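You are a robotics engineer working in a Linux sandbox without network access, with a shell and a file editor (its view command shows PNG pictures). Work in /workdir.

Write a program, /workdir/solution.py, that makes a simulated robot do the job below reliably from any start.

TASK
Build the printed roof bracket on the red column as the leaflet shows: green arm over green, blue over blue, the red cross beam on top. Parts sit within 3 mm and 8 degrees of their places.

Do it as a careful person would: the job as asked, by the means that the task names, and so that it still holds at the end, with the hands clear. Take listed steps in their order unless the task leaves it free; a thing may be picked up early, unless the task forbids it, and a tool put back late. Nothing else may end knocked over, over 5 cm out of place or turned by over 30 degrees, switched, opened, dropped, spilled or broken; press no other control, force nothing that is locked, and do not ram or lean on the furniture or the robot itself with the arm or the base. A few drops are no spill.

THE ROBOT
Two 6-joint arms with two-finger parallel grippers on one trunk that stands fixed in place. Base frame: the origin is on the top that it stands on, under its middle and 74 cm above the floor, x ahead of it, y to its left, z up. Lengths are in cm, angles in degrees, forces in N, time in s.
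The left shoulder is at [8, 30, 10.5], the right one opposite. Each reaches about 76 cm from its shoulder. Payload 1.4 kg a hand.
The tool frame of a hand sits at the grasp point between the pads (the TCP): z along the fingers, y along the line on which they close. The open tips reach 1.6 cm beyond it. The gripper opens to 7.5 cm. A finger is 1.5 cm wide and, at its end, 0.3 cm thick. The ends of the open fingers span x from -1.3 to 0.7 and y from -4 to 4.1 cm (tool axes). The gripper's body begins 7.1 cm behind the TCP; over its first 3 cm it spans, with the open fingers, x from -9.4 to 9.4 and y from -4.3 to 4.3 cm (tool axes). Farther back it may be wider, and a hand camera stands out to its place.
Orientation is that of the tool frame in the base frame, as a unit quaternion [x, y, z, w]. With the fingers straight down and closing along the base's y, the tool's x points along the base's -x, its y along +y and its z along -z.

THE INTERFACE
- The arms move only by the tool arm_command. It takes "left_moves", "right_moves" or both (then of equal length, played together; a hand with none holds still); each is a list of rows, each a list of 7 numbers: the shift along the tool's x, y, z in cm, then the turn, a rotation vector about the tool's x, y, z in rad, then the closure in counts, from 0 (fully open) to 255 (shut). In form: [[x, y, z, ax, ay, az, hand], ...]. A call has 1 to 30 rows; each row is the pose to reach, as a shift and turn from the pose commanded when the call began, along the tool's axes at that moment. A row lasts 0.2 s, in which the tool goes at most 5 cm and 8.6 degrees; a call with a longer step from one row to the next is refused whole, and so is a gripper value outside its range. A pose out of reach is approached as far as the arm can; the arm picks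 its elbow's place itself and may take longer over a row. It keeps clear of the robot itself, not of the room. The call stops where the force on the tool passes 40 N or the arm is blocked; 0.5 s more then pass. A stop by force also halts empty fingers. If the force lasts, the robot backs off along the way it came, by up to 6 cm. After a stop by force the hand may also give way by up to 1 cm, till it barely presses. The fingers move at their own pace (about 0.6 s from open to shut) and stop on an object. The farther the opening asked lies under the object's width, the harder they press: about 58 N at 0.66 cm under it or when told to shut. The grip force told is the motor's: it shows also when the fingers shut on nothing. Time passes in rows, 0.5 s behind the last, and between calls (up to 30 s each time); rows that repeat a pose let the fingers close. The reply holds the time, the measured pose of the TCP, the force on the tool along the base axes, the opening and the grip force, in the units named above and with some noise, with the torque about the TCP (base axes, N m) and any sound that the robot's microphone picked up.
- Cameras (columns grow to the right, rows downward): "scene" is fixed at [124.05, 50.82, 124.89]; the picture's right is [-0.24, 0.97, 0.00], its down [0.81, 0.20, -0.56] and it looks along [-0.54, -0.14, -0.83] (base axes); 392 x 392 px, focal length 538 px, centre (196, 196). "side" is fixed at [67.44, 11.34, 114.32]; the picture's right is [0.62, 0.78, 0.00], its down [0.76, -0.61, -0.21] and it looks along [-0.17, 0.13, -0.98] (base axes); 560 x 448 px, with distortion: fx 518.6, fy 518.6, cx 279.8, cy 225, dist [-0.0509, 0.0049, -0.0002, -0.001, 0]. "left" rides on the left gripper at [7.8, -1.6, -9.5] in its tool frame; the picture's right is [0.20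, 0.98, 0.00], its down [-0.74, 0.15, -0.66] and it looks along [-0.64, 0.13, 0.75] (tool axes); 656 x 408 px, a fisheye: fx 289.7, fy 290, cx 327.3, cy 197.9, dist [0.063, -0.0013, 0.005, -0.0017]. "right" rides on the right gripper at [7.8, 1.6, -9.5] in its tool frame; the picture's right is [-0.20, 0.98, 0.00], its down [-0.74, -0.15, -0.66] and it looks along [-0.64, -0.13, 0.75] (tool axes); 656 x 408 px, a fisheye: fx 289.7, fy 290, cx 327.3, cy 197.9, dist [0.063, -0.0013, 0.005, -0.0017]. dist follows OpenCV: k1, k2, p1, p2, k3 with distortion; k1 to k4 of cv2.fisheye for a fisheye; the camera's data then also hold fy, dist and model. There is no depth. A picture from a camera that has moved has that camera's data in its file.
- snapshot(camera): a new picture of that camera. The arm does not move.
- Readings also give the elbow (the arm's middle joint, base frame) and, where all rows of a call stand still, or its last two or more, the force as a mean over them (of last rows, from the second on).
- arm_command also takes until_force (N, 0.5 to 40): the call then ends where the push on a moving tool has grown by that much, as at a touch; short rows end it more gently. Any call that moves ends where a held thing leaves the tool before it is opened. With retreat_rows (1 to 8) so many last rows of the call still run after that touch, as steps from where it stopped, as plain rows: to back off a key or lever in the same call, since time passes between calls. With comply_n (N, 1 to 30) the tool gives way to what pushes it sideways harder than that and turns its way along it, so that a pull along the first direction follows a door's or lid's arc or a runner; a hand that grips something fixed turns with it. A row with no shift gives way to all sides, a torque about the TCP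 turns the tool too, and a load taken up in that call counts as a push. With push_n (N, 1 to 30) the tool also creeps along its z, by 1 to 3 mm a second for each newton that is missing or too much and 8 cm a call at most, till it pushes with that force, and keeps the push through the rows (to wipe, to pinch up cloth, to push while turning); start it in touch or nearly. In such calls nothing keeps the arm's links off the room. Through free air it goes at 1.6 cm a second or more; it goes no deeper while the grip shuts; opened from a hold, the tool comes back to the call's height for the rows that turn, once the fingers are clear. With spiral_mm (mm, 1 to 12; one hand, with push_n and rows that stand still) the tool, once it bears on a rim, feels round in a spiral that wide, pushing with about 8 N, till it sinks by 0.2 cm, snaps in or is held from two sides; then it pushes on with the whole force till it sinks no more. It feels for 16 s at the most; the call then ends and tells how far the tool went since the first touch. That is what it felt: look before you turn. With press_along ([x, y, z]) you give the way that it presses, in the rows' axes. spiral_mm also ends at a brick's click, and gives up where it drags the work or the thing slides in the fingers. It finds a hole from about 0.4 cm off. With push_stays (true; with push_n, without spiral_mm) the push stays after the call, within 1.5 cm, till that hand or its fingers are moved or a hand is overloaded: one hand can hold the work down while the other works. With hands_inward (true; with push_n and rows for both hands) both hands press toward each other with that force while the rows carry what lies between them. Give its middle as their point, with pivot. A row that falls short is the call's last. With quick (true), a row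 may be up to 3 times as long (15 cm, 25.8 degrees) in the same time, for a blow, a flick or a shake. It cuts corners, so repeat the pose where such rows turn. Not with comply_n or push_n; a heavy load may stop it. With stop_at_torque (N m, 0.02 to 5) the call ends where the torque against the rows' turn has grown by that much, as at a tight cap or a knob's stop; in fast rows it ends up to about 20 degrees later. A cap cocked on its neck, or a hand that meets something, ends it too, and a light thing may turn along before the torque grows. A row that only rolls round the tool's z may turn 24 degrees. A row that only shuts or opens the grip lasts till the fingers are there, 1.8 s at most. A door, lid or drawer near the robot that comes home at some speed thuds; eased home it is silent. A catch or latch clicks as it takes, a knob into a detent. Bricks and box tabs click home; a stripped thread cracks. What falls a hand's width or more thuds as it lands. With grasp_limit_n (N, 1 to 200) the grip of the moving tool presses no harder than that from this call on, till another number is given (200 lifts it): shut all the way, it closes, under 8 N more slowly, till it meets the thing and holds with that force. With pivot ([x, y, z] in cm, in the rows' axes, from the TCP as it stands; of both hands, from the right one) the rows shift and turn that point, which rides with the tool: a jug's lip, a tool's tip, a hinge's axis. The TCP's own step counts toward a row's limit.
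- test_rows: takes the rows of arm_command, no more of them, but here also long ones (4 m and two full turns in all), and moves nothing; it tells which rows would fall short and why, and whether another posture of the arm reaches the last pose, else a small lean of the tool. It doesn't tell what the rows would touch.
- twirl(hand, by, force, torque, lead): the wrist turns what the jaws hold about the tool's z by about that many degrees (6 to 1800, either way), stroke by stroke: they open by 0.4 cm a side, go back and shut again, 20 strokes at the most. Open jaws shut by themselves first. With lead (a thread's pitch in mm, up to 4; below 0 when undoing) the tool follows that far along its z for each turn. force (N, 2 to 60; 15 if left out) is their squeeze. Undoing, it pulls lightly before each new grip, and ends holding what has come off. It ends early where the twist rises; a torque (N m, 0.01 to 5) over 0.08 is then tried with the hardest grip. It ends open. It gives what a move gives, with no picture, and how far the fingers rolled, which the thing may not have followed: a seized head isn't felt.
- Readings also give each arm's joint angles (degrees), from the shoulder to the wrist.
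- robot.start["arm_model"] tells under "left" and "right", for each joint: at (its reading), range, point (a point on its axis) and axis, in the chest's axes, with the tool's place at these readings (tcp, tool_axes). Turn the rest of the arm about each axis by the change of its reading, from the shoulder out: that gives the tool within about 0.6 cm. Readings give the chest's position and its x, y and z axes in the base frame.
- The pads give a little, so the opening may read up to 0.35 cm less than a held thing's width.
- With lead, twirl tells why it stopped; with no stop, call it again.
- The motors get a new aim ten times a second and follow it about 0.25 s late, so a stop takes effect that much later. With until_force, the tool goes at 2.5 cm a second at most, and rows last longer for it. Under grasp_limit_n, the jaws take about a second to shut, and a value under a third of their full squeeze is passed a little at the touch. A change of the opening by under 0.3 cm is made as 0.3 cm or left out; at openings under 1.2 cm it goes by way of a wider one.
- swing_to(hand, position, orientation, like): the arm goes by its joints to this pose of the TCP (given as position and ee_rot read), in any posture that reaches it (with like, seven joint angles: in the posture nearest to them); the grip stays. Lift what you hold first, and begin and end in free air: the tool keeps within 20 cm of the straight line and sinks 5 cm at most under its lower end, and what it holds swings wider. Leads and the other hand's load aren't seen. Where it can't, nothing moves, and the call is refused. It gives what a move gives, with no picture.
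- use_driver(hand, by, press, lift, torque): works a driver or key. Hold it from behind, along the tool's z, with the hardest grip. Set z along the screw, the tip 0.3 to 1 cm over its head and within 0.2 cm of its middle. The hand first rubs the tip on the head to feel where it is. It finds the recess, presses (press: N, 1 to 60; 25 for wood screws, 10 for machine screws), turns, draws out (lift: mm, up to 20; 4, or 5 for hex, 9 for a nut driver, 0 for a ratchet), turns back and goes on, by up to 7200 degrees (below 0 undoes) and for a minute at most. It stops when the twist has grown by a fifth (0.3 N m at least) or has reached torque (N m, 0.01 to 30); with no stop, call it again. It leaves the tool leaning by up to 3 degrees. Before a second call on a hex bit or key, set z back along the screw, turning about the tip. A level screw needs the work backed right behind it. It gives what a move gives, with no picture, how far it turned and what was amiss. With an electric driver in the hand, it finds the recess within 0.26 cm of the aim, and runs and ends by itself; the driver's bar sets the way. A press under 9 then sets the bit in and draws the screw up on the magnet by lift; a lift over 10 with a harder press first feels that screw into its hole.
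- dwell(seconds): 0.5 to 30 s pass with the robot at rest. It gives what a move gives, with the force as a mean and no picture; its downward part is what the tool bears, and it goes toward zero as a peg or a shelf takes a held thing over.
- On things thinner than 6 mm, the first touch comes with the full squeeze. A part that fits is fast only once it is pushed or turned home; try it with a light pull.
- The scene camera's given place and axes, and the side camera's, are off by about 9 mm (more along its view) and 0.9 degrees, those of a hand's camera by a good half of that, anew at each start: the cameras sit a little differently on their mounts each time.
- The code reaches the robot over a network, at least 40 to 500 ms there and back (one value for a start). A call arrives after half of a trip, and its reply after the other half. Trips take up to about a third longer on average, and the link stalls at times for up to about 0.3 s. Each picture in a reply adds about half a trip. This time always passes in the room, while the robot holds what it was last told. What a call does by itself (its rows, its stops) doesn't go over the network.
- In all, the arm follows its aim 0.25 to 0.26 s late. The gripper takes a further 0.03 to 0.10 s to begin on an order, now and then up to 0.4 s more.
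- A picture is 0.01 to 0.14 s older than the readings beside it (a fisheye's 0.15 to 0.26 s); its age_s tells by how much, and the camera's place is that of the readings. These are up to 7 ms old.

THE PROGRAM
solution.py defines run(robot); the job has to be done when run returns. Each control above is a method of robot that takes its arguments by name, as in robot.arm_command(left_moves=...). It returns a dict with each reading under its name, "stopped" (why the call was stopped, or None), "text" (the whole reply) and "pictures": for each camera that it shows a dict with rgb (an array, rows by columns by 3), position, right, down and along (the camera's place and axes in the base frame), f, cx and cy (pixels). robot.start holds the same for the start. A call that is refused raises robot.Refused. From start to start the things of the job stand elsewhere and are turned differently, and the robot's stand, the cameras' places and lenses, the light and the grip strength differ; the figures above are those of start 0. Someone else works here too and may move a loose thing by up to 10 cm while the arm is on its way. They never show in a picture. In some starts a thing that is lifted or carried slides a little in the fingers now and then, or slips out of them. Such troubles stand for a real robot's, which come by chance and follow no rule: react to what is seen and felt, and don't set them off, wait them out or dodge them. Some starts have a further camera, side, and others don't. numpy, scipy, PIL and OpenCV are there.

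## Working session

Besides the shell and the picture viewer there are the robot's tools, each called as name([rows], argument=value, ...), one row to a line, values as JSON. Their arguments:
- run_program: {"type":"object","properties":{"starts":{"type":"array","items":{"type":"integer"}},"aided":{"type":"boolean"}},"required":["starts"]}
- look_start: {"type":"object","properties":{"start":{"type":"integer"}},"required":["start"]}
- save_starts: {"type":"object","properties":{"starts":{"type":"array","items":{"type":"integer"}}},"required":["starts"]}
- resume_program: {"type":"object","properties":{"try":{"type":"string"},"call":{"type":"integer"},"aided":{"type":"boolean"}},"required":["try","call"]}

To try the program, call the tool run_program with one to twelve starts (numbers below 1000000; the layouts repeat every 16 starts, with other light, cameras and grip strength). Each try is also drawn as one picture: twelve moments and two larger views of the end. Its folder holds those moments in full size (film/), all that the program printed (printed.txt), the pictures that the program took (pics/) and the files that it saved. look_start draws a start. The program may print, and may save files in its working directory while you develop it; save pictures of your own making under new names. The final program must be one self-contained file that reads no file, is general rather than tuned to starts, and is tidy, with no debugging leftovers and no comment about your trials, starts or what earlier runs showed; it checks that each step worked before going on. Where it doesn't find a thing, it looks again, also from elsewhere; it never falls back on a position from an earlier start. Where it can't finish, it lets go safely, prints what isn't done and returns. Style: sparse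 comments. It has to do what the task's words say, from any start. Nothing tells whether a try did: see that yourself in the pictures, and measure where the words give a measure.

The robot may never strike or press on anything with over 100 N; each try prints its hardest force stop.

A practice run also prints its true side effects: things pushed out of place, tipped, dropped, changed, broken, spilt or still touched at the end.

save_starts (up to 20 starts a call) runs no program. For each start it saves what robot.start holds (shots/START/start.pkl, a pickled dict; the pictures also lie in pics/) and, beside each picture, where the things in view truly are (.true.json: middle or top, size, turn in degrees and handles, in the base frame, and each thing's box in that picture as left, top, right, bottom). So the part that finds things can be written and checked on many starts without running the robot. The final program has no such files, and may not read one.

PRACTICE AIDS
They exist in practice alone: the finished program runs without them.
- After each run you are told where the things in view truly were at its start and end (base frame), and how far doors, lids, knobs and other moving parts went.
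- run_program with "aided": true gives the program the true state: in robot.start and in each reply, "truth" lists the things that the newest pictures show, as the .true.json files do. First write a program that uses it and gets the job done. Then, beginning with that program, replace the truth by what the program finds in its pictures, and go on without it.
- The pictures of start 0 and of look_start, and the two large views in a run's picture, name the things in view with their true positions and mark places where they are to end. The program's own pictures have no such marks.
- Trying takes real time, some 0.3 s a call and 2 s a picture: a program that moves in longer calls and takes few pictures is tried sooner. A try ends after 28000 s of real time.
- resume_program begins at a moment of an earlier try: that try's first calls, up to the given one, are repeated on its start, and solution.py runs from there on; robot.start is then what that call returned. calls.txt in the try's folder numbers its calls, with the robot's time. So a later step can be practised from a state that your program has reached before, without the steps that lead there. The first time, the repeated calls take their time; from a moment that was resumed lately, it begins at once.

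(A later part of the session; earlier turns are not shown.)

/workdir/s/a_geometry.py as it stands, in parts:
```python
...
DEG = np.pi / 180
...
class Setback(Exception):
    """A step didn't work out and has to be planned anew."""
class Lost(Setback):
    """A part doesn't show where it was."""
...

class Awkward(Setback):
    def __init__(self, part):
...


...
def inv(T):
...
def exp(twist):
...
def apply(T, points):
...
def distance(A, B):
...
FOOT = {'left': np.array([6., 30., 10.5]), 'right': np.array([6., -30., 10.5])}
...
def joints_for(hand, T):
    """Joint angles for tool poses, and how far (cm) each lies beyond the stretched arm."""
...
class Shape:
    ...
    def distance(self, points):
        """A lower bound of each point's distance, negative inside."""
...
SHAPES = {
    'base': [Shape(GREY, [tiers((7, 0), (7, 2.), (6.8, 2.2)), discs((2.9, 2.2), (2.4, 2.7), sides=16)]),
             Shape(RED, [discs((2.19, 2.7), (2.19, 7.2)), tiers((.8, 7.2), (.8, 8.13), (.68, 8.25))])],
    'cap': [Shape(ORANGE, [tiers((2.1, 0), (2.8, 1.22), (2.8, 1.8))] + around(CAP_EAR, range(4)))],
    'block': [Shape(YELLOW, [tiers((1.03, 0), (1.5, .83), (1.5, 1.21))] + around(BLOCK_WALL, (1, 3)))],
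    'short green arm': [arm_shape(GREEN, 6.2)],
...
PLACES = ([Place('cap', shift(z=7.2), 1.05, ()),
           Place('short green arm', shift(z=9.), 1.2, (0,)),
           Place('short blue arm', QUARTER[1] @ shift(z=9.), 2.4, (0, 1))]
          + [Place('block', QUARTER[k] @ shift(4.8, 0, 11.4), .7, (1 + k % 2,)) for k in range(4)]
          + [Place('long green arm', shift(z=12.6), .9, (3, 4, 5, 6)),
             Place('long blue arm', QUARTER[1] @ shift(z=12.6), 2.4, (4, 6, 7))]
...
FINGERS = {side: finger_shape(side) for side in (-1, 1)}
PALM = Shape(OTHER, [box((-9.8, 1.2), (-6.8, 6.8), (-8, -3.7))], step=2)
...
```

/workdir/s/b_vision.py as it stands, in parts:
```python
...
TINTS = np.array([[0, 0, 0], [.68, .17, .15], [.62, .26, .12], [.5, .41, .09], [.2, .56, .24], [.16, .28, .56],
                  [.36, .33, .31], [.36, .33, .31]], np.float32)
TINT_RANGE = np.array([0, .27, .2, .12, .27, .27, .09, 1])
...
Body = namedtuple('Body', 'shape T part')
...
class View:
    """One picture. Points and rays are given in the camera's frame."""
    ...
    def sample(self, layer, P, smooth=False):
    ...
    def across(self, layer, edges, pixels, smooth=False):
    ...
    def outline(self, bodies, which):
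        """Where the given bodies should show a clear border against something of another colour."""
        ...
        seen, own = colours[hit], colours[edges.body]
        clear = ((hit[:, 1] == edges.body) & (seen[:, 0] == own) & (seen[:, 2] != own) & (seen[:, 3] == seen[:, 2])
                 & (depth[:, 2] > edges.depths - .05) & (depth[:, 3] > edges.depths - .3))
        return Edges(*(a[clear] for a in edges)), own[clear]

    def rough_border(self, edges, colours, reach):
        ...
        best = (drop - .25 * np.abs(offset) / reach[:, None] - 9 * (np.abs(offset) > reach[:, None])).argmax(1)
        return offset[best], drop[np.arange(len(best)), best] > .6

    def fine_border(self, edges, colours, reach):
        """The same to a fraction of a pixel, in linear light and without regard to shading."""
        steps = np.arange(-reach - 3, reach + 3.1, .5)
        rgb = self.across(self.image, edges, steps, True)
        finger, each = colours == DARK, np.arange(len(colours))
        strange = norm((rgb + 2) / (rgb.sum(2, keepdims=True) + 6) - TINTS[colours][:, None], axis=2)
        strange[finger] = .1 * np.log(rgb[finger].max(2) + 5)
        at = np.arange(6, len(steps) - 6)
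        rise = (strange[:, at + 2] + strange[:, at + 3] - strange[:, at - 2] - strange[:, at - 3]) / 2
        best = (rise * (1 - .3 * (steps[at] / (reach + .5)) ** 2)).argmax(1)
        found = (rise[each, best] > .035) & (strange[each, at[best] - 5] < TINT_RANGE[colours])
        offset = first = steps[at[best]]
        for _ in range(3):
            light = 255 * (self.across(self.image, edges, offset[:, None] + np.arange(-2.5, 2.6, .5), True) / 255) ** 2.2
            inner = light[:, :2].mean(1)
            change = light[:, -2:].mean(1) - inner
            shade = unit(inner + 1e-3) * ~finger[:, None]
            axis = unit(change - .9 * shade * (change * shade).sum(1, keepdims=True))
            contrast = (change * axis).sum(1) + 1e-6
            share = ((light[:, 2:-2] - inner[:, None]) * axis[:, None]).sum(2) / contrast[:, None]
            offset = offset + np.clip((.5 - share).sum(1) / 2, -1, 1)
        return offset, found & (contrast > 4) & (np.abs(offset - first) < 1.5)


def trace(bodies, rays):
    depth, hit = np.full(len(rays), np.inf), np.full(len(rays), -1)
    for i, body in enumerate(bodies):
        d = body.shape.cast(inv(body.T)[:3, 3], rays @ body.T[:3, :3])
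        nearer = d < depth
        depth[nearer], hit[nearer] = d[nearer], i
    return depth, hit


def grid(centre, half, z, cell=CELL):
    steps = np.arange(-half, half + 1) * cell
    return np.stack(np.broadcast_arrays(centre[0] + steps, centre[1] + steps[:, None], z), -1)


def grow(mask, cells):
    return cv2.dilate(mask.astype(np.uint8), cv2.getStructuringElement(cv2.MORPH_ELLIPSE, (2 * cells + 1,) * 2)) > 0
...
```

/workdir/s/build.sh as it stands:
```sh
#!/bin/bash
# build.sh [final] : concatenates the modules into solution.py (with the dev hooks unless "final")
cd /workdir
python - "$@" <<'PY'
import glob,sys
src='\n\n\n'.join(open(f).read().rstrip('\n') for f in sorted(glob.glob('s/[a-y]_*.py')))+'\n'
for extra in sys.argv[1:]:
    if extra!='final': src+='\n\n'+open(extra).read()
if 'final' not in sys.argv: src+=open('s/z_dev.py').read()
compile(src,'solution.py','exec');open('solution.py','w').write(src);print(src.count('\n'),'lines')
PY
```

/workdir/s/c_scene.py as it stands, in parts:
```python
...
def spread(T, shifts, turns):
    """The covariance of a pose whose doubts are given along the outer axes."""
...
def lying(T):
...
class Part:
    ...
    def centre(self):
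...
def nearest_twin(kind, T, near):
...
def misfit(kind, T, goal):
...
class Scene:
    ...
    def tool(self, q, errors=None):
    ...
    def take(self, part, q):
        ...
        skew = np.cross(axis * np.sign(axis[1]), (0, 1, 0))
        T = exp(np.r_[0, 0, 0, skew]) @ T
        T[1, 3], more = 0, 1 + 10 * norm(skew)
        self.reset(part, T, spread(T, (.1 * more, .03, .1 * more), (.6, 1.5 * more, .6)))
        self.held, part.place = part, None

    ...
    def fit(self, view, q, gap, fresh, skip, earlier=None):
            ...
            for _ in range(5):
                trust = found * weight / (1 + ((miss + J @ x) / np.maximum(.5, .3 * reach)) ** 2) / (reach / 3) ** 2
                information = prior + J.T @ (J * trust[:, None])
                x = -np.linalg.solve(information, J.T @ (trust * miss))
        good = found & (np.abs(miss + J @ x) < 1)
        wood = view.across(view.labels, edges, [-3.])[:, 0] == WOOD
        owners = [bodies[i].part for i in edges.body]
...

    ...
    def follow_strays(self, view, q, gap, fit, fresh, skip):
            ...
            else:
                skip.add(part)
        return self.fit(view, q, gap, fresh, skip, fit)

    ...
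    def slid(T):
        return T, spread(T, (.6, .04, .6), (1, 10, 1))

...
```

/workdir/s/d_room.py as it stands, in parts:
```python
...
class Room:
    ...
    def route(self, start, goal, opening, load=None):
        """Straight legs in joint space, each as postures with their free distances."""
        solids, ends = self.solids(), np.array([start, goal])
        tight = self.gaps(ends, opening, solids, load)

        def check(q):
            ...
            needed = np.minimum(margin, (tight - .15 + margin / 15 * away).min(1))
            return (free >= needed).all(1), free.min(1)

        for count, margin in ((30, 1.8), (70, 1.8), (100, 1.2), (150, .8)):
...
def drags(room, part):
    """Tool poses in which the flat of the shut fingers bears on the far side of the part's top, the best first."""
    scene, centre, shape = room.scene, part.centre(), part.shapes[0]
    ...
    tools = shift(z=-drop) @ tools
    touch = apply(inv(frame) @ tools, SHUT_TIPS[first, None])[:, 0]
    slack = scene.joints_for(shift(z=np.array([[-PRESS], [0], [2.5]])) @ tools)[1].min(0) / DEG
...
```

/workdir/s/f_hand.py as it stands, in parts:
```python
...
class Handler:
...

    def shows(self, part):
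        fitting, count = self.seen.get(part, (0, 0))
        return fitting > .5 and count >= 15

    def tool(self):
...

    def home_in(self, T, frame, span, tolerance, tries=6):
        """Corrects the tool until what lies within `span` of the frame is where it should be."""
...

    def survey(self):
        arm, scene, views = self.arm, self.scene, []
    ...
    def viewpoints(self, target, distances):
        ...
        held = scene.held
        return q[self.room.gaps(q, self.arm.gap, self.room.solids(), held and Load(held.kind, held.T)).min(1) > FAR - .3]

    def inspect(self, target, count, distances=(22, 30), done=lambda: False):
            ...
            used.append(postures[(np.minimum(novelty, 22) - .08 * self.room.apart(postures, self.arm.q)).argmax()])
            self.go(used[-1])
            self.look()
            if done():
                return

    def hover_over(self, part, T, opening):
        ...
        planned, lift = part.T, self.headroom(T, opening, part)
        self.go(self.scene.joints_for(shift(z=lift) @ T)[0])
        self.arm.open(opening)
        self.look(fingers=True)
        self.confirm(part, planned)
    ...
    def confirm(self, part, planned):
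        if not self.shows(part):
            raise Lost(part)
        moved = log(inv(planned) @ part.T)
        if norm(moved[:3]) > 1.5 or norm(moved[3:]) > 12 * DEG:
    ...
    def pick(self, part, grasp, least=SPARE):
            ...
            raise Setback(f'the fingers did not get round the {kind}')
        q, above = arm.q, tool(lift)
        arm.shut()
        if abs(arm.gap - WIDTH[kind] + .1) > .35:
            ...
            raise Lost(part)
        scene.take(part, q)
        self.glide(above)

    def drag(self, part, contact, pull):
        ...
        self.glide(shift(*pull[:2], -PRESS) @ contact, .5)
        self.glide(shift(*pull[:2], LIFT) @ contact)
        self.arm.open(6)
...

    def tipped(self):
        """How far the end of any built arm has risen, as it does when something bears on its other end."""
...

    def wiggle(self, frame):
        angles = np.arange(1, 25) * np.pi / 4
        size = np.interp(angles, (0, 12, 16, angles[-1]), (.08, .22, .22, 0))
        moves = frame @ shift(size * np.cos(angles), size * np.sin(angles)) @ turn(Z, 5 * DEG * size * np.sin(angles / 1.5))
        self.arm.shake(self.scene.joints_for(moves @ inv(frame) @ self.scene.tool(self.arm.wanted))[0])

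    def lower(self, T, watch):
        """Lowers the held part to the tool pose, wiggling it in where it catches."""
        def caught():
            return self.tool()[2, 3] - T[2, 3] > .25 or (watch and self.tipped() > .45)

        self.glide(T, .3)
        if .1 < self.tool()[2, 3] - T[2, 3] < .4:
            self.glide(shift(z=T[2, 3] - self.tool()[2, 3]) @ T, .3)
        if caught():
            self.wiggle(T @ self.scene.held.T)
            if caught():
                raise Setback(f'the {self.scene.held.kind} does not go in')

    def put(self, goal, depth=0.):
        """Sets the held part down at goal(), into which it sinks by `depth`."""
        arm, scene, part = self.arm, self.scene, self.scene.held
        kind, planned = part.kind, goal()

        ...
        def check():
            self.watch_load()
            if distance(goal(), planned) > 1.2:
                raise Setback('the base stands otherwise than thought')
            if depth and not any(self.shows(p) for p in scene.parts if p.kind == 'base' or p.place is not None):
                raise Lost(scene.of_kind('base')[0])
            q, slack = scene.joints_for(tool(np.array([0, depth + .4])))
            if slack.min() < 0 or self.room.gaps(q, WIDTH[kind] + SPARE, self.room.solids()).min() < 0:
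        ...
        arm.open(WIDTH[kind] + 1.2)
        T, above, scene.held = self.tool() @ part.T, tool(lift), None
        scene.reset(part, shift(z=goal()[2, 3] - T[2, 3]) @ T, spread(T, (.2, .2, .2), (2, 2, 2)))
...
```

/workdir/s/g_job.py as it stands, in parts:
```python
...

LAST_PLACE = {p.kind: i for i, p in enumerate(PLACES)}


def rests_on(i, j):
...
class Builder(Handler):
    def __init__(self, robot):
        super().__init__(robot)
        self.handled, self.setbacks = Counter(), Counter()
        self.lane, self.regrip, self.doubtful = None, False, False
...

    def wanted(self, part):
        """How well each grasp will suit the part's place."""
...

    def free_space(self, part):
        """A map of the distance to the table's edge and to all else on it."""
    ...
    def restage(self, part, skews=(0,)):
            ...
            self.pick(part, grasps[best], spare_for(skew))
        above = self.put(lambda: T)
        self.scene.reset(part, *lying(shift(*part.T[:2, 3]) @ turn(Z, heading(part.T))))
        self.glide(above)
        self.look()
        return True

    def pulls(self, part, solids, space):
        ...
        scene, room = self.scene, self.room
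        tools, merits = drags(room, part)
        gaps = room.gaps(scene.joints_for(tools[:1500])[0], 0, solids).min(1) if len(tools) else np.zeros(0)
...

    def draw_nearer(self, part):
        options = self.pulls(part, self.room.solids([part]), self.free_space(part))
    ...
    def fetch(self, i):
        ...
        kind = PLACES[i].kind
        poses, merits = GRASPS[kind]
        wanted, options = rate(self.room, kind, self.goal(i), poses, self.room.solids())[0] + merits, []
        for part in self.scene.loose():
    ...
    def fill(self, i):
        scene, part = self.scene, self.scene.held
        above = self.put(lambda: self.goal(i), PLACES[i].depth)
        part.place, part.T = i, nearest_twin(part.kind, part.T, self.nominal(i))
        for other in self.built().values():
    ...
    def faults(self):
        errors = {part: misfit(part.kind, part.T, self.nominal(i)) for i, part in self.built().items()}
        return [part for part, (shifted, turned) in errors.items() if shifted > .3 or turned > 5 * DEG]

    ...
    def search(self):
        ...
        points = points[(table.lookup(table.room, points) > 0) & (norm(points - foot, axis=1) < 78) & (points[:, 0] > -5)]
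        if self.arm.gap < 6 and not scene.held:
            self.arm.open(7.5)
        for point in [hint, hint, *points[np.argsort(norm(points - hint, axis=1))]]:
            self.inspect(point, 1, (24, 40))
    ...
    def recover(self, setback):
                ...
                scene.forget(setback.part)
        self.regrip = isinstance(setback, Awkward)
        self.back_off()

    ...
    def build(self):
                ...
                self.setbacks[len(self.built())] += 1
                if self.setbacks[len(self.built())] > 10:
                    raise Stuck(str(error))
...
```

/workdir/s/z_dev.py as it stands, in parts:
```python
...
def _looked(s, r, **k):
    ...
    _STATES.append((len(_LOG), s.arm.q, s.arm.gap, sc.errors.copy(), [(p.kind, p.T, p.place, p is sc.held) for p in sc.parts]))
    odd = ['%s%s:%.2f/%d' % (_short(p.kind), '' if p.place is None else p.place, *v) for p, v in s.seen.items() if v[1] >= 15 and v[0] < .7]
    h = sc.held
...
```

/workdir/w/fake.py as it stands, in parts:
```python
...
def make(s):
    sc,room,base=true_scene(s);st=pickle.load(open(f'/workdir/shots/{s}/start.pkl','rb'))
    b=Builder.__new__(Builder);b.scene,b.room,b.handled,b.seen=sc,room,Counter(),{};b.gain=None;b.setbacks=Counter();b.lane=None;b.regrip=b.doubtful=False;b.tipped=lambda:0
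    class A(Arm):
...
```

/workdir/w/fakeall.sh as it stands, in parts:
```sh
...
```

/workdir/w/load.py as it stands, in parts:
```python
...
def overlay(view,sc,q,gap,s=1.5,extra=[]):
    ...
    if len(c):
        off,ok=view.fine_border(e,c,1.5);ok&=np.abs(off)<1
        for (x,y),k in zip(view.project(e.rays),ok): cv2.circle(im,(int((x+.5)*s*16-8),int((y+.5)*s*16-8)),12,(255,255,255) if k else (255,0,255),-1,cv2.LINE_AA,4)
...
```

```bash
cd /workdir/w && sed -n '/^ 145.*PICK/,/^ 157/p' ../runs/013_start6/dev.txt | cut -c1-130; python - <<'E'
from show import *
R=load_run('013_start6');print({k:v for k,v in R[1][154][2].items() if 'reach' in k or k=='text'})
E
python multi.py -s 1.2 -k 2 013/6:470 013/6:142
```

```text
 145  265.9 PICK 0.8 block [61.02 34.17 -0.  ] grasp [0.   0.64 2.14] lean 23 [ 4. 58. 40. 56. -1. -3.]
 146  273.4     travel 1 free 1.9 [-0.19 -1.21  2.04 -1.1   0.3  -0.03]
 148  274.6   look n=15  B:0.54/59 B:0.00/99
 149  276.8     glide [-1.0 -0.9 -4.0 -0.1 0.4 0.2]
 150  277.8     home 0.98 [0.9 -0.0 1.8 0.1 -0.4 -0.2]
 151  279.6     glide [0.3 0.6 0.1 0.1 -0.1 -0.2]
 152  281.3     glide [0.5 -0.1 3.1 0.1 0.1 0.0]
 153  281.3   look n=15  B:0.46/104 B:0.46/70
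 154  282.8     glide [-0.3 0.0 -1.6 -0.1 -0.0 -0.2]
 154  282.8     home 0.43 [-0.3 0.0 -1.6 -0.1 -0.0 -0.2]
 155  284.6 SETBACK out of reach
 156  287.1 PUT [55.71 49.64  0.  ]
 157  290.5     travel 1 free 2.9 [-0.2   0.04  0.96 -0.4  -0.05 -0.26]
{'text': "time_s: 284.6\nleft_position: [61.05, 34.26, 2.05]\nleft_ee_rot: [-0.012, 0.979, 0.005, 0.203]\nleft_wrist_force: [-1.6, -0.4, 0.2]\nleft_mean force: [0.98, -0.04, 0.55]\nleft_torque: [-0.02, 0.0, 0.0]\nleft_finger_gap: 2.95\nleft_grasp_force: 34.9\nleft_joint angles: [-4.5, 58.7, 0.0, 41.4, 56.5, 89.1, -2.9]\nleft_elbow: [30.51, 31.88, 24.19]\nright_position: [39.77, -29.68, 11.67]\nright_ee_rot: [0.0, 1.0, 0.002, -0.011]\nright_wrist_force: [0.0, 0.4, 0.3]\nright_mean force: [0.0, 0.1, 0.01]\nright_torque: [0.01, -0.02, -0.03]\nright_finger_gap: 7.49\nright_grasp_force: 0.0\nright_joint angles: [0.4, 25.8, 0.0, 74.9, 80.5, 89.8, 0.4]\nright_elbow: [19.49, -29.91, 34.31]\nleft joints allow a turn about the tool's z of: [110.0, -120.0]\nchest position: [0.01, -0.0, 10.51]\nchest axes: [[1.0, 0.0, 0.0], [0.0, 1.0, 0.0], [0.0, 0.0, 1.0]]"}
```

View /workdir/w/a.png

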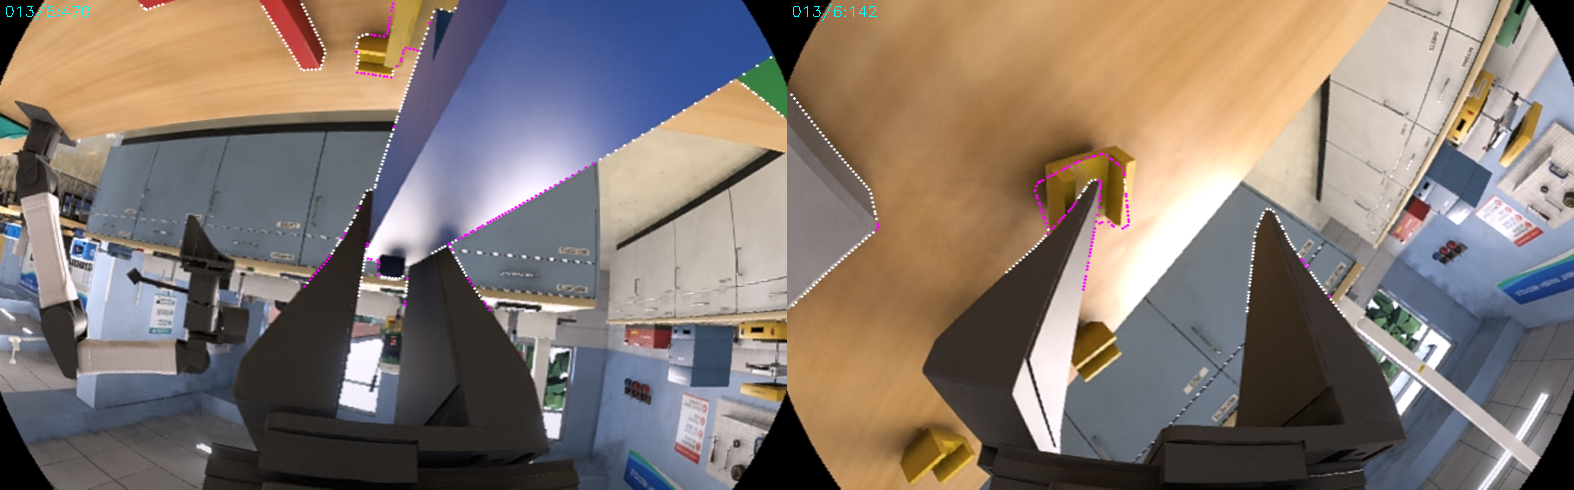

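```bash
cd /workdir && python - <<'E'
import re
def sub(p,a,b):
    s=open(p).read();assert s.count(a)==1,(p,a,s.count(a));open(p,'w').write(s.replace(a,b))
p='s/b_vision.py';s=open(p).read()
i=s.index('    def fine_border');j=s.index('def trace(')
s=s[:i]+'''    def fine_border(self, edges, colours, reach):
        """The same to a fraction of a pixel: once by tint alone, which ignores shading, and once by any contrast."""
        steps = np.arange(-reach - 3, reach + 3.1, .5)
        rgb = self.across(self.image, edges, steps, True)
        finger, each, at = colours == DARK, np.arange(len(colours)), np.arange(6, len(steps) - 6)
        tint = (rgb + 2) / (rgb.sum(2, keepdims=True) + 6) - TINTS[colours][:, None]
        glare = (TINTS[GREY] - TINTS[colours])[:, None]
        paling = np.clip((tint * unit(glare)).sum(2, keepdims=True), 0, norm(glare, axis=2, keepdims=True))
        bright = np.log(rgb + 5)

        def rise(values):
            return (values[:, at + 2] + values[:, at + 3] - values[:, at - 2] - values[:, at - 3]) / 2

        by_tint = np.where(finger[:, None], .1 * rise(bright.max(2)), rise(norm(tint, axis=2)))
        by_contrast = .15 * norm(rise(bright), axis=2) * ~finger[:, None]
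        results = []
        for strength, strange, shading in ((by_tint, tint, ~finger), (by_contrast, tint - paling * unit(glare), 0 * each)):
            best = at[(strength * (1 - .3 * (steps[at] / (reach + .5)) ** 2)).argmax(1)]
            offset, sharp = self.refine(edges, steps[best], shading)
            fitting = norm(strange[each, best - 5], axis=1) < TINT_RANGE[colours]
            results.append((offset, sharp & fitting & (strength[each, best - 6] > .035)))
        return map(np.array, zip(*results))

    def refine(self, edges, start, shading):
        """Where the border lies when the light on both sides of it is mixed linearly."""
        offset = start
        for _ in range(3):
            light = 255 * (self.across(self.image, edges, offset[:, None] + np.arange(-2.5, 2.6, .5), True) / 255) ** 2.2
            inner = light[:, :2].mean(1)
            change = light[:, -2:].mean(1) - inner
            shade = unit(inner + 1e-3) * shading[:, None]
            axis = unit(change - .9 * shade * (change * shade).sum(1, keepdims=True))
            contrast = (change * axis).sum(1) + 1e-6
            share = ((light[:, 2:-2] - inner[:, None]) * axis[:, None]).sum(2) / contrast[:, None]
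            offset = offset + np.clip((.5 - share).sum(1) / 2, -1, 1)
        return offset, (contrast > 4) & (np.abs(offset - start) < 1.5)


'''+s[j:]
open(p,'w').write(s)
sub(p,"return offset[best], drop[np.arange(len(best)), best] > .6","return offset[None, best], drop[None, np.arange(len(best)), best] > .6")
sub(p,"""& (seen[:, 2] != own) & (seen[:, 3] == seen[:, 2])
""","""& (seen[:, 2] != own) & (seen[:, 3] == seen[:, 2])
                 & (seen[:, 2] != DARK)
""")
p='s/c_scene.py'
sub(p,"""                trust = found * weight / (1 + ((miss + J @ x) / np.maximum(.5, .3 * reach)) ** 2) / (reach / 3) ** 2
                information = prior + J.T @ (J * trust[:, None])
                x = -np.linalg.solve(information, J.T @ (trust * miss))
        good = found & (np.abs(miss + J @ x) < 1)""","""                trust = found * weight / (1 + ((miss + J @ x) / np.maximum(.5, .3 * reach)) ** 2) / (reach / 3) ** 2
                trust[1:] *= .4 * ~found[0]
                information = prior + J.T @ (J * trust.sum(0)[:, None])
                x = -np.linalg.solve(information, J.T @ (trust * miss).sum(0))
        good = (found & (np.abs(miss + J @ x) < 1)).any(0)""")
sub('w/load.py',"ok&=np.abs(off)<1","ok=(ok&(np.abs(off)<1)).any(0)")
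E
cd w && cat > e1.py <<'E'
# share statistics, true pose vs wrong poses, tier 1 alone vs both tiers
from show import *
rnd=np.random.default_rng(0);rows=[]
for run in sys.argv[1:]:
    R=load_run(run.replace('/','_start'));g=gain_of(R[1],R[4])
    for n,*_ in R[2][14::2]:
        sc,q,gap=scene_at(R,n);v=View(picture(R[1],n,R[4]),g)
        for mode in range(3):
            if mode==1:
                for p in sc.parts: a=rnd.uniform(0,7);p.T0=p.T;p.T=shift(.4*np.cos(a),.4*np.sin(a))@p.T
            if mode==2:
                for p in sc.parts: p.T=p.T0@QUARTER[1] if p.kind=='block' else p.T0@turn(Z,.3)
            b=sc.bodies(q,gap);e,c=v.outline(b,[i for i,x in enumerate(b) if x.part not in (None,'finger')])
            if not len(c): continue
            off,ok=v.fine_border(e,c,1.5);ok&=np.abs(off)<1
            for i in np.unique(e.body):
                m=e.body==i
                if m.sum()>=30: rows.append((mode,b[i].shape.colour,b[i].part is sc.held,ok[0,m].mean(),ok[:,m].any(0).mean(),np.median((off[1]-off[0])[m&ok.all(0)]) if (m&ok.all(0)).any() else 0))
r=np.array(rows,float)
for col in (YELLOW,ORANGE,RED,GREEN,BLUE,GREY):
    print(col,*['m%d n%d t1 %s both %s'%(m,k.sum(),np.percentile(r[k,3],(3,15,50) if m==0 else (50,85,97)),np.percentile(r[k,4],(3,15,50) if m==0 else (50,85,97))) for m in range(3) for k in [(r[:,0]==m)&(r[:,1]==col)]],'bias %.2f'%r[(r[:,0]==0)&(r[:,1]==col),5].mean())
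E
python e1.py 013/0 013/2 013/4 013/6 012/11
```

```text
3 m0 n351 t1 [0.39 0.59 0.81] both [0.48 0.7  0.88] m1 n352 t1 [0.09 0.33 0.5 ] both [0.18 0.43 0.59] m2 n350 t1 [0.55 0.66 0.71] both [0.62 0.71 0.78] bias -0.03
2 m0 n51 t1 [0.7  0.82 0.95] both [0.8  0.95 1.  ] m1 n52 t1 [0.04 0.28 0.39] both [0.1  0.34 0.46] m2 n45 t1 [0.03 0.11 0.21] both [0.08 0.17 0.23] bias -0.03
1 m0 n127 t1 [0.71 0.85 0.99] both [0.78 0.87 0.99] m1 n127 t1 [0.14 0.54 0.79] both [0.23 0.56 0.87] m2 n130 t1 [0.01 0.51 0.78] both [0.09 0.6  0.85] bias -0.02
4 m0 n94 t1 [0.71 0.84 0.95] both [0.77 0.9  0.97] m1 n94 t1 [0.07 0.44 0.7 ] both [0.1  0.44 0.71] m2 n98 t1 [0.02 0.08 0.2 ] both [0.08 0.19 0.34] bias -0.03
5 m0 n117 t1 [0.64 0.81 0.96] both [0.91 0.95 1.  ] m1 n117 t1 [0.06 0.51 0.83] both [0.08 0.55 0.85] m2 n123 t1 [0.03 0.07 0.14] both [0.08 0.13 0.21] bias -0.03
6 m0 n89 t1 [0.42 0.65 0.98] both [0.53 0.71 0.98] m1 n88 t1 [0.04 0.37 0.67] both [0.11 0.49 0.76] m2 n90 t1 [0.05 0.09 0.25] both [0.08 0.13 0.38] bias -0.04
```

```bash
cd /workdir/w && cat > re.py.tmp <<'E'
E
rm re.py.tmp; cat > redo.py <<'E'
# redo.py run:idx ... : observe again from the state before, print shares, draw
from show import *
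ims=[];RR={}
for it in sys.argv[1:]:
    run,n=it.split(':');run=run.replace('/','_start');n=int(n)
    R=RR.get(run) or load_run(run);RR[run]=R;g=gain_of(R[1],R[4])
    sc,q,gap=scene_at(R,n,True);v=View(picture(R[1],n,R[4]),g);sc.cov[:ERRORS,:ERRORS]/=100
    post=scene_at(R,n)[0]
    if post.held and not sc.held: sc=post;sc.cov[:ERRORS,:ERRORS]/=100
    seen=sc.observe(v,q,gap,search=False)
    print(it,' '.join('%s%s:%.2f/%d'%(p.kind[0],'H'*(p is sc.held),*x) for p,x in seen.items() if x[1]>=15 and p.kind=='block'))
    im=np.ascontiguousarray(overlay(v,sc,q,gap,2)[180:520,460:860]);cv2.putText(im,it,(4,16),0,.5,(255,255,0),1);ims.append(im)
sheet(ims,4)
E
python redo.py 013/0:337 013/0:349 013/0:361 013/6:365 013/0:394 013/0:415 013/2:174 013/4:108
```

```text
013/0:337 b:0.60/86 b:1.00/28
013/0:349 b:0.53/87
013/0:361 b:0.70/77 b:0.70/86 b:0.86/43
013/6:365 b:0.94/83 b:0.87/68 b:0.68/96
013/0:394 b:1.00/17 bH:0.92/48 b:0.81/37 b:0.52/23
013/0:415 b:0.95/20 bH:0.98/49 b:0.78/37 b:0.62/21
013/2:174 b:1.00/31 b:0.88/59 bH:0.57/46
013/4:108 bH:0.85/59 b:0.94/53 b:0.65/55
```

View /workdir/w/a.png

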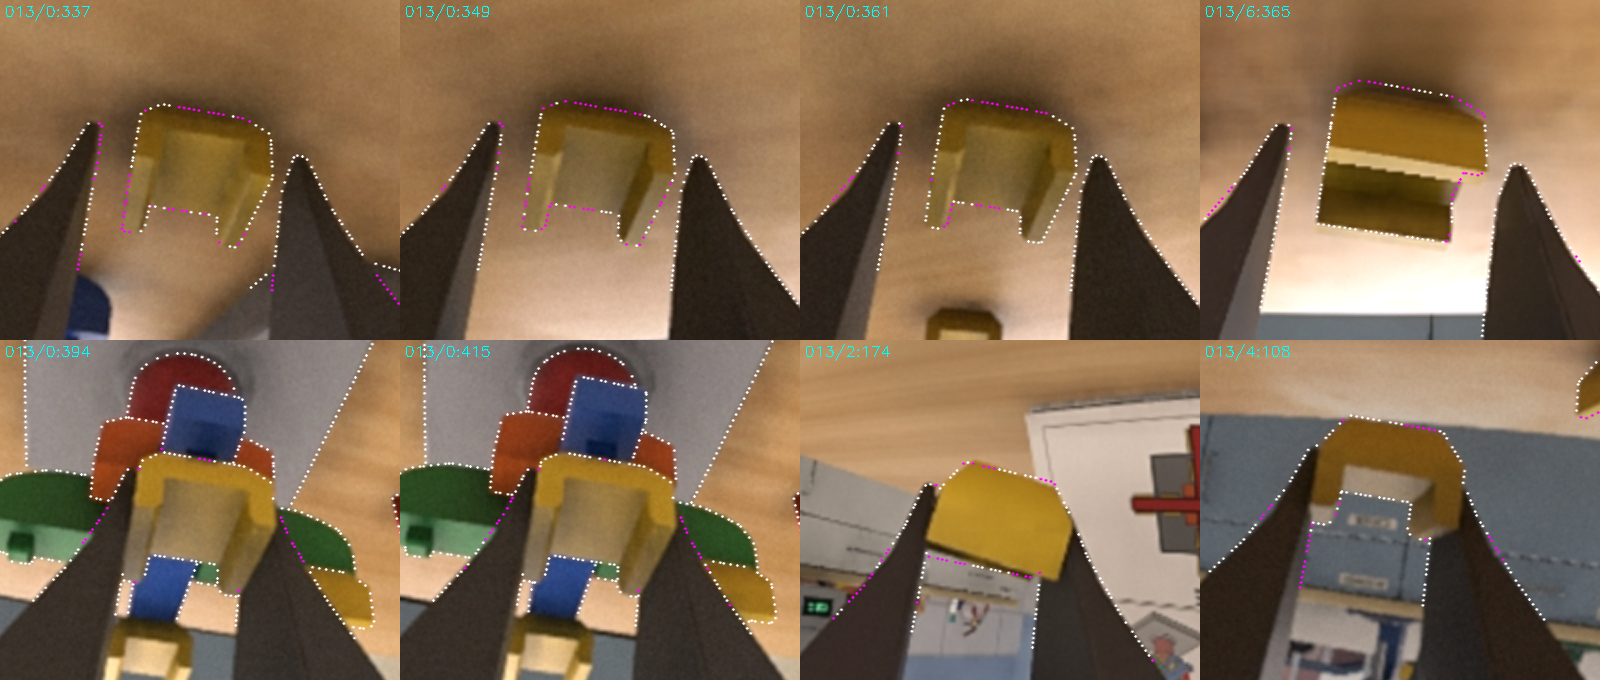

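```bash
cd /workdir && cat > w/ed.py <<'E'
def sub(p,a,b):
    p='/workdir/'+p;s=open(p).read();assert s.count(a)==1,(p,a,s.count(a));open(p,'w').write(s.replace(a,b))
def between(p,a,b,new):
    p='/workdir/'+p;s=open(p).read();i=s.index(a);j=s.index(b,i+1) if b else len(s);open(p,'w').write(s[:i]+new+s[j:])
A,B,C,D,E,F,G,Z='s/a_geometry.py s/b_vision.py s/c_scene.py s/d_room.py s/e_arm.py s/f_hand.py s/g_job.py s/z_dev.py'.split()
E
cd w && python - <<'E'
from ed import *
sub(C,"""        T = exp(np.r_[0, 0, 0, skew]) @ T
        T[1, 3], more = 0, 1 + 10 * norm(skew)
        self.reset(part, T, spread(T, (.1 * more, .03, .1 * more), (.6, 1.5 * more, .6)))""",
"""        T = exp(np.r_[0, 0, 0, skew]) @ T
        T[1, 3], more = 0, 1 + 10 * norm(skew)
        self.reset(part, T, spread(T, (.1 * more, .03 * more, .1 * more), (.6 + 40 * abs(skew[0]), 1.5 * more, .6)))""")
sub(C,"return T, spread(T, (.6, .04, .6), (1, 10, 1))","return T, spread(T, (.6, .06, .6), (2, 10, 2))")
sub(C,"""            else:
                skip.add(part)""","""            elif share(fit, part) < .33:
                skip.add(part)""")
sub(F,"""    def shows(self, part):
        fitting, count = self.seen.get(part, (0, 0))
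        return fitting > .5 and count >= 15
""","""    def shows(self, part, least=.45):
        fitting, count = self.seen.get(part, (0, 0))
        return fitting > least and count >= 15
""")
sub(F,"""    def home_in(self""","""    def rise(self, height):
        \"\"\"Goes straight up, as far as the arm reaches.\"\"\"
        arm = self.arm
        q, slack = self.scene.joints_for(shift(z=np.linspace(0, height, 13)[1:]) @ self.scene.tool(arm.wanted))
        count = np.cumprod(slack > -2 * DEG).sum()
        if count:
            arm.glide(np.vstack([arm.wanted, q[:count]]), .8)

    def home_in(self""")
sub(F,"""    def survey(self):""","""    def sights(self, kind, tools, grasps, points):
        \"\"\"The share of the points that the camera sees past the fingers and the part, in each grasp.\"\"\"
        mount = self.scene.mount
        P = apply(inv(tools @ mount), points)
        hand = [Body(shape, inv(mount) @ shift(y=side * WIDTH[kind] / 2), None) for side, shape in FINGERS.items()]
        free = [trace(hand + [Body(PALM, inv(mount), None), Body(SHAPES[kind][0], inv(grasp @ mount), None)], rays)[1] < 0
                for grasp, rays in zip(grasps, unit(P))]
        return (free & (self.view.sample(self.view.valid, P) > 0)).mean(1)

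    def survey(self):""")
sub(F,"""        return q[self.room.gaps(q, self.arm.gap, self.room.solids(), held and Load(held.kind, held.T)).min(1) > FAR - .3]""",
"""        return q[self.room.gaps(q, 7.5, self.room.solids(), held and Load(held.kind, held.T)).min(1) > FAR - .3]""")
sub(F,"""            self.go(used[-1])
""","""            self.go(used[-1])
            if self.arm.gap < 5 and not self.scene.held:
                self.arm.open(7.5)
""")
sub(F,"""        self.go(self.scene.joints_for(shift(z=lift) @ T)[0])
        self.arm.open(opening)
""","""        if self.arm.gap > opening + .5:
            self.arm.open(opening)
        self.go(self.scene.joints_for(shift(z=lift) @ T)[0])
        self.arm.open(opening)
""")
sub(F,"""        if not self.shows(part):
            raise Lost(part)
        moved""","""        if not self.shows(part, .35):
            raise Lost(part)
        moved""")
sub(F,"q, above = arm.q, tool(lift)\n","q = arm.q\n")
sub(F,"""        scene.take(part, q)
        self.glide(above)""","""        scene.take(part, q)
        self.rise(lift)""")
between(F,"        self.glide(shift(*pull[:2], LIFT) @ contact)","    def tipped","""        self.rise(PRESS + 5)
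        part.tumbled, part.lead = True, 0
        self.scene.dropped.add(part.kind)
        self.scene.reset(part, *lying(shift(*pull) @ part.T))
        self.look()
        if part in self.scene.parts and not self.shows(part):
            raise Lost(part)

    def watch_load(self):
        \"\"\"Looks, and takes note if the part has slid in the fingers.\"\"\"
        part = self.scene.held
        if self.arm.gap < WIDTH[part.kind] - .6:
            raise Setback('the fingers are empty')
        self.scene.loosen(part, (.04, .01, .04), (.2, .5, .2))
        self.look(search=False)
        return self.shows(part)

""")
between(F,"    def wiggle","    def put",'''    def wiggle(self, frame):
        """Eases off, and comes down again in small circles."""
        wanted, angles = self.scene.tool(self.arm.wanted), np.arange(1, 31) * np.pi / 4
        size = np.interp(angles, (0, 6, 16, angles[-1]), (.1, .22, .2, 0))
        eased = (self.tool() - wanted)[2, 3] * np.interp(angles, (0, 5, 17), (1, .8, 0))
        moves = (shift(z=eased) @ frame @ shift(size * np.cos(angles), size * np.sin(angles))
                 @ turn(Z, 5 * DEG * size * np.sin(angles / 1.5)))
        self.arm.shake(self.scene.joints_for(moves @ inv(frame) @ wanted)[0])

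    def lower(self, T, watch):
        """Lowers the held part to the tool pose, wiggling it in where it catches."""
        def caught():
            return self.tool()[2, 3] - T[2, 3] > .25 or (watch and self.tipped() > .45)

        self.glide(T, .3)
        if .1 < self.tool()[2, 3] - T[2, 3] < .4:
            self.glide(shift(z=T[2, 3] - self.tool()[2, 3]) @ T, .3)
        if caught():
            self.wiggle(T @ self.scene.held.T)
            if caught():
                raise Jammed(f'the {self.scene.held.kind} does not go in')

''')
sub(F,"""            self.watch_load()
            if distance(goal(), planned) > 1.2:
                raise Setback('the base stands otherwise than thought')
            if depth and not any(self.shows(p) for p in scene.parts if p.kind == 'base' or p.place is not None):
                raise Lost(scene.of_kind('base')[0])
""","""            if not self.watch_load() and depth:
                raise Awkward(part)
            if distance(goal(), planned) > 1.2:
                raise Setback('the base stands otherwise than thought')
            bracket = [p for p in scene.parts if p.kind == 'base' or p.place is not None]
            if depth and not any(map(self.shows, bracket)):
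                raise Lost(bracket[0]) if len(bracket) == 1 and self.seen[bracket[0]][1] > 30 else Awkward(part)
""")
between(F,"        T, above, scene.held =",None,'''        T, scene.held = self.tool() @ part.T, None
        scene.reset(part, shift(z=goal()[2, 3] - T[2, 3]) @ T, spread(T, (.2, .2, .2), (2, 2, 2)))
        return lift

    def back_off(self):
        """Rises straight out of any narrow place."""
        arm, held = self.arm, self.scene.held
        if self.room.gaps(arm.q[None], arm.gap, self.room.solids(), held and Load(held.kind, held.T)).min() < 1:
            arm.wanted = arm.aim
            self.rise(4)
''')
sub(A,"class Awkward(Setback):","class Jammed(Setback):\n    \"\"\"A part doesn't sink into its place.\"\"\"\n\n\nclass Awkward(Setback):")
sub(G,"""        above = self.put(lambda: T)""","""        lift = self.put(lambda: T)""")
sub(G,"""        self.glide(above)
        self.look()
""","""        self.rise(lift)
        self.look()
""")
sub(G,"""        above = self.put(lambda: self.goal(i), PLACES[i].depth)
""","""        aside = shift(*apply(turn(Z, self.arm.q[0]), PROBES)[self.jams[i] % len(PROBES)])
        lift = self.put(lambda: aside @ self.goal(i), PLACES[i].depth)
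""")
sub(G,"""        self.glide(above)
        self.look(search=False)""","""        self.rise(lift)
        self.look(search=False)""")
sub(G,"self.handled, self.setbacks = Counter(), Counter()","self.handled, self.setbacks, self.jams = Counter(), Counter(), Counter()")
sub(G,"LAST_PLACE = {p.kind: i for i, p in enumerate(PLACES)}\n","""LAST_PLACE = {p.kind: i for i, p in enumerate(PLACES)}
PROBES = .11 * np.array([[0, 0, 0], [-1, 0, 0], [0, 1, 0], [0, -1, 0], [1, 0, 0]])
""")
sub(G,"""        self.regrip = isinstance(setback, Awkward)
""","""        self.jams[self.next_place()] += isinstance(setback, Jammed)
        self.regrip = isinstance(setback, Awkward)
""")
between(G,"    def wanted(self","    def free_space",'''    def suits(self, i, goal, solids):
        """How well each grasp suits this place, with the camera's view of the bracket."""
        kind = PLACES[i].kind
        poses, merits = GRASPS[kind]
        score, twin = rate(self.room, kind, goal, poses, solids)
        usable = np.flatnonzero(score > NEVER)
        if len(usable):
            bracket = solids_of('base', self.base().T) * 2 + self.standing(i)
            points = np.vstack([apply(s.T, s.shape.points[::len(s.shape.points) // 20]) for s in bracket])
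            seen = self.sights(kind, shift(z=2) @ goal @ twin[usable] @ poses[usable], poses[usable], points)
            score[usable] -= 12 * np.maximum(0, .35 - seen)
        return score + merits

    def wanted(self, part):
        """How well each grasp will suit the part's place."""
        i, fixtures = LAST_PLACE[part.kind], self.room.solids([p for p in self.scene.parts if p.kind != 'base'])
        return np.max([self.suits(j, self.nominal(j), fixtures + self.standing(j))
                       for j in range(i - 3 * (part.kind == 'block'), i + 1)], 0)

''')
sub(G,"""        poses, merits = GRASPS[kind]
        wanted, options = rate(self.room, kind, self.goal(i), poses, self.room.solids())[0] + merits, []""",
"""        wanted, options = self.suits(i, self.goal(i), self.room.solids()), []""")
sub(G,"""        if self.arm.gap < 6 and not scene.held:
            self.arm.open(7.5)
""","")
sub(G,"if self.setbacks[len(self.built())] > 10:","if self.setbacks[len(self.built())] > 24:")
sub(G,"""        errors = {part: misfit(part.kind, part.T, self.nominal(i)) for i, part in self.built().items()}
        return [part for part, (shifted, turned) in errors.items() if shifted > .3 or turned > 5 * DEG]""",
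"""        errors = {p: log(inv(self.nominal(i)) @ nearest_twin(p.kind, p.T, self.nominal(i))) for i, p in self.built().items()}
        return [part for part, e in errors.items() if norm(e[:2]) > .4 or abs(e[2]) > .27 or norm(e[3:]) > 5 * DEG]""")
# drags aligned with the pull
between(D,"    touch = apply(inv(frame) @ tools",None,'''    touch = (apply(tools, SHUT_TIPS[first, None])[:, 0] - centre) * (1, 1, 0)
    slack = scene.joints_for(shift(z=np.array([[-PRESS], [0], [2.5]])) @ tools)[1].min(0) / DEG
    on_flat = 1.6 - SHUT_TIPS[first, 2]
    merits = (1.2 * np.minimum(on_flat, .8) - .01 * np.abs(np.abs(roll[keep]) - 90) - .02 * pitch[keep]
              + .05 * np.minimum(slack, 10))
    usable = (drop < 9) & (norm(touch, axis=1) > .7) & (slack > 0)
    return tools[usable], touch[usable], merits[usable]
''')
sub(D,"""bears on the far side of the part's top, the best first.""","""bears on the part's top, where it does, and their merits.""")
between(G,"        tools, merits = drags(room, part)","    def draw_nearer",'''        tools, touches, merits = drags(room, part)
        gaps = room.gaps(scene.joints_for(tools)[0], 0, solids).min(1) if len(tools) else np.zeros(0)
        inward, options = unit((FOOT[scene.hand] - part.centre()) * (1, 1, 0)), []
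        outline, lengths = apply(part.T, part.shapes[0].points[::4]), np.arange(1., 11)
        for angle in np.array([0, -15, 15, -30, 30, -45, 45]) * DEG:
            way = turn(Z, angle)[:3, :3] @ inward
            behind, aside = -touches @ way, norm(np.cross(touches, way), axis=1)
            worth = merits + np.minimum(behind, 1.3) - aside + .4 * np.minimum(gaps, 2) - .5 * abs(angle)
            best = [k for k in np.argsort(-worth) if gaps[k] > .6 and behind[k] > .7 and aside[k] < .7][:80]
            if not best:
                continue
            spaces = scene.table.lookup(space, outline + lengths[:, None, None] * way).min(1)
            edges = scene.table.lookup(scene.table.room, part.centre() + np.r_[0, lengths][:, None] * way)
            lane = np.cumprod((spaces >= min(1.2, scene.table.lookup(space, outline).min())) & (edges[1:] >= min(3, edges[0])))
            q, slack = scene.joints_for(shift(*(lengths[:, None] * way).T)[:, None] @ tools[best])
            gap = room.gaps(q.reshape(-1, 6), 0, solids).min(1).reshape(slack.shape)
            steps = (np.cumprod((gap > .6) & (slack > 0), 0) * lane[:, None]).sum(0)
            options += [(worth[k] + .25 * n * np.cos(angle), tools[k], n * way, q[:n, column])
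                        for column, (k, n) in enumerate(zip(best, steps)) if n >= 3]
        return sorted(options, key=lambda option: -option[0])

''')
# the load stays over the table
sub(D,"""        solids, ends = self.solids(), np.array([start, goal])
        tight = self.gaps(ends, opening, solids, load)
""","""        solids, ends, table = self.solids(), np.array([start, goal]), self.scene.table
        tight = self.gaps(ends, opening, solids, load)

        def inland(q):
            return table.lookup(table.room, (self.scene.tool(q) @ load.T)[:, :3, 3]) if load else np.full(len(q), 9.)
""")
sub(D,"""            return (free >= needed).all(1), free.min(1)
""","""            over_table = inland(q) >= np.minimum(5 * (margin - 1), (inland(ends) - 1 + away[..., 0] / 10).min(1))
            return (free >= needed).all(1) & over_table, free.min(1)
""")
sub('w/fake.py',"b.gain=None;","b.gain=None;b.jams=Counter();b.view=View(st['pictures'][sc.hand],np.ones(3,np.float32));")
E
grep -n "def play" -A3 fake.py | head; bash fakeall.sh
```

```text
10:        def play(a,aims,**k):
11-            a.robot.n+=1;a.robot.rows+=len(aims)
12-            T=links(a.hand,np.vstack([a.aim,aims]))[3];d=log(inv(T[:-1])@T[1:])
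13-            assert norm(d[:,:3],axis=1).max()<4.9 and norm(d[:,3:],axis=1).max()<8.5*DEG,d
  1 0 B* B* dB65-10 B* dB69-10 B* C SG SB B B B B LG LB B B B B CB calls 316 rows 2228 t30
  1 1 B* B* B* B* dB69-10 B* C SG SB B B B B LG LB B B B B CB calls 322 rows 2259 t37
  1 2 B* B* dB68-10 B* dB73-10 dB67-4 B~ dB76-8 dB68-7 B* C SG SB B B B B LG LB B B B B CB calls 356 rows 2507 t47
  1 3 B* B* B* B* C SG SB B B B B LG LB B B B B CB calls 298 rows 2030 t28
  1 4 B* B* SG~ B* dB70-10 dB60-8 B* dB73-10 dB66-10 B* C SG SB B B B B LG LB B B B B CB calls 363 rows 2464 t45
  1 5 B* B* dB66-10 B* dB70-10 B* dB76-10 dB67-10 B* C SG SB B B B B LG LB B B B B CB calls 348 rows 2544 t40
  1 6 B* B* B* B* B* B* C SG SB B B B B LG LB B B B B CB* CB calls 339 rows 2166 t32
  1 7 B* CB* dB69-10 B* C SG SB B B B B LG LB B B B B CB calls 293 rows 2075 t26
  1 8 B* B* CB* dB69-8 B* C SG SB B B B B LG LB B B B B CB calls 308 rows 2279 t48
  1 9 B* CB* B* dB75-9 dB68-10 dB59-6 B~ C SG SB B B B B LG LB B B B B CB calls 324 rows 2301 t38
  1 10 B* C SG SB B B B B LG LB B B B B* B CB calls 268 rows 1796 t20
  1 11 B* C SG SB B B B B LG LB B B B B CB calls 253 rows 1696 t27
  1 12 B* dB67-10 B* C SG SB B B B B LG LB B B B B CB calls 277 rows 1943 t31
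  1 13 B* dB66-10 C SG SB B B B B LG LB B B B* B B CB calls 277 rows 1884 t19
  1 14 B* B* B* dB74-10 dB64-10 B* C SG SB B B B B LG LB B B B B CB calls 315 rows 2248 t57
  1 15 B* dB61-6 B* dB65-10 B* CB* C SG SB B B B B LG LB B B B B CB calls 317 rows 2217 t35
```

```bash
cd /workdir/w && cat > e2.py <<'E'
from show import *
for run in sys.argv[1:]:
    R=load_run(run.replace('/','_start'));st,LOG,ST,leaf,h=R;out=[];last=None
    b=Builder.__new__(Builder);b.view=View(st['pictures'][h],np.ones(3,np.float32))
    for n,q,gap,err,parts in ST:
        held=[p for p in parts if p[3]]
        if not held: last=None;continue
        sc,q,gap=scene_at(R,n);b.scene=sc;k=held[0][0];T=sc.tool(q)@held[0][1];B=b.base().T
        if norm(T[:2,3]-B[:2,3])>10 or last==k: continue
        last=k;i=min([j for j,p in enumerate(PLACES) if p.kind==k and j not in b.built()],key=lambda j:distance(b.nominal(j),T))
        G=nearest_twin(k,b.nominal(i),T);g=inv(held[0][1])[None]
        bracket = solids_of('base', B) * 2 + b.standing(i)
        points = np.vstack([apply(s.T, s.shape.points[::len(s.shape.points) // 20]) for s in bracket])
        out.append('%d:%.2f'%(i,b.sights(k,shift(z=2)@G@g,g,points)[0]))
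    print(run,*out)
E
python e2.py 013/6 013/0 012/11; cd ..; s/build.sh
```

```text
013/6 0:0.69 1:0.69 2:0.27 9:0.19 6:0.23 10:0.79 11:0.55 7:0.56 8:0.09
013/0 0:0.83 1:0.69 2:0.33 9:0.19 12:0.18 10:0.54
012/11 0:0.26 1:0.62 2:0.49 12:0.24 9:0.22 11:0.62 10:0.63 7:0.53 8:0.13 12:0.20 9:0.17 11:0.65 10:0.81 13:0.35
2025 lines
```

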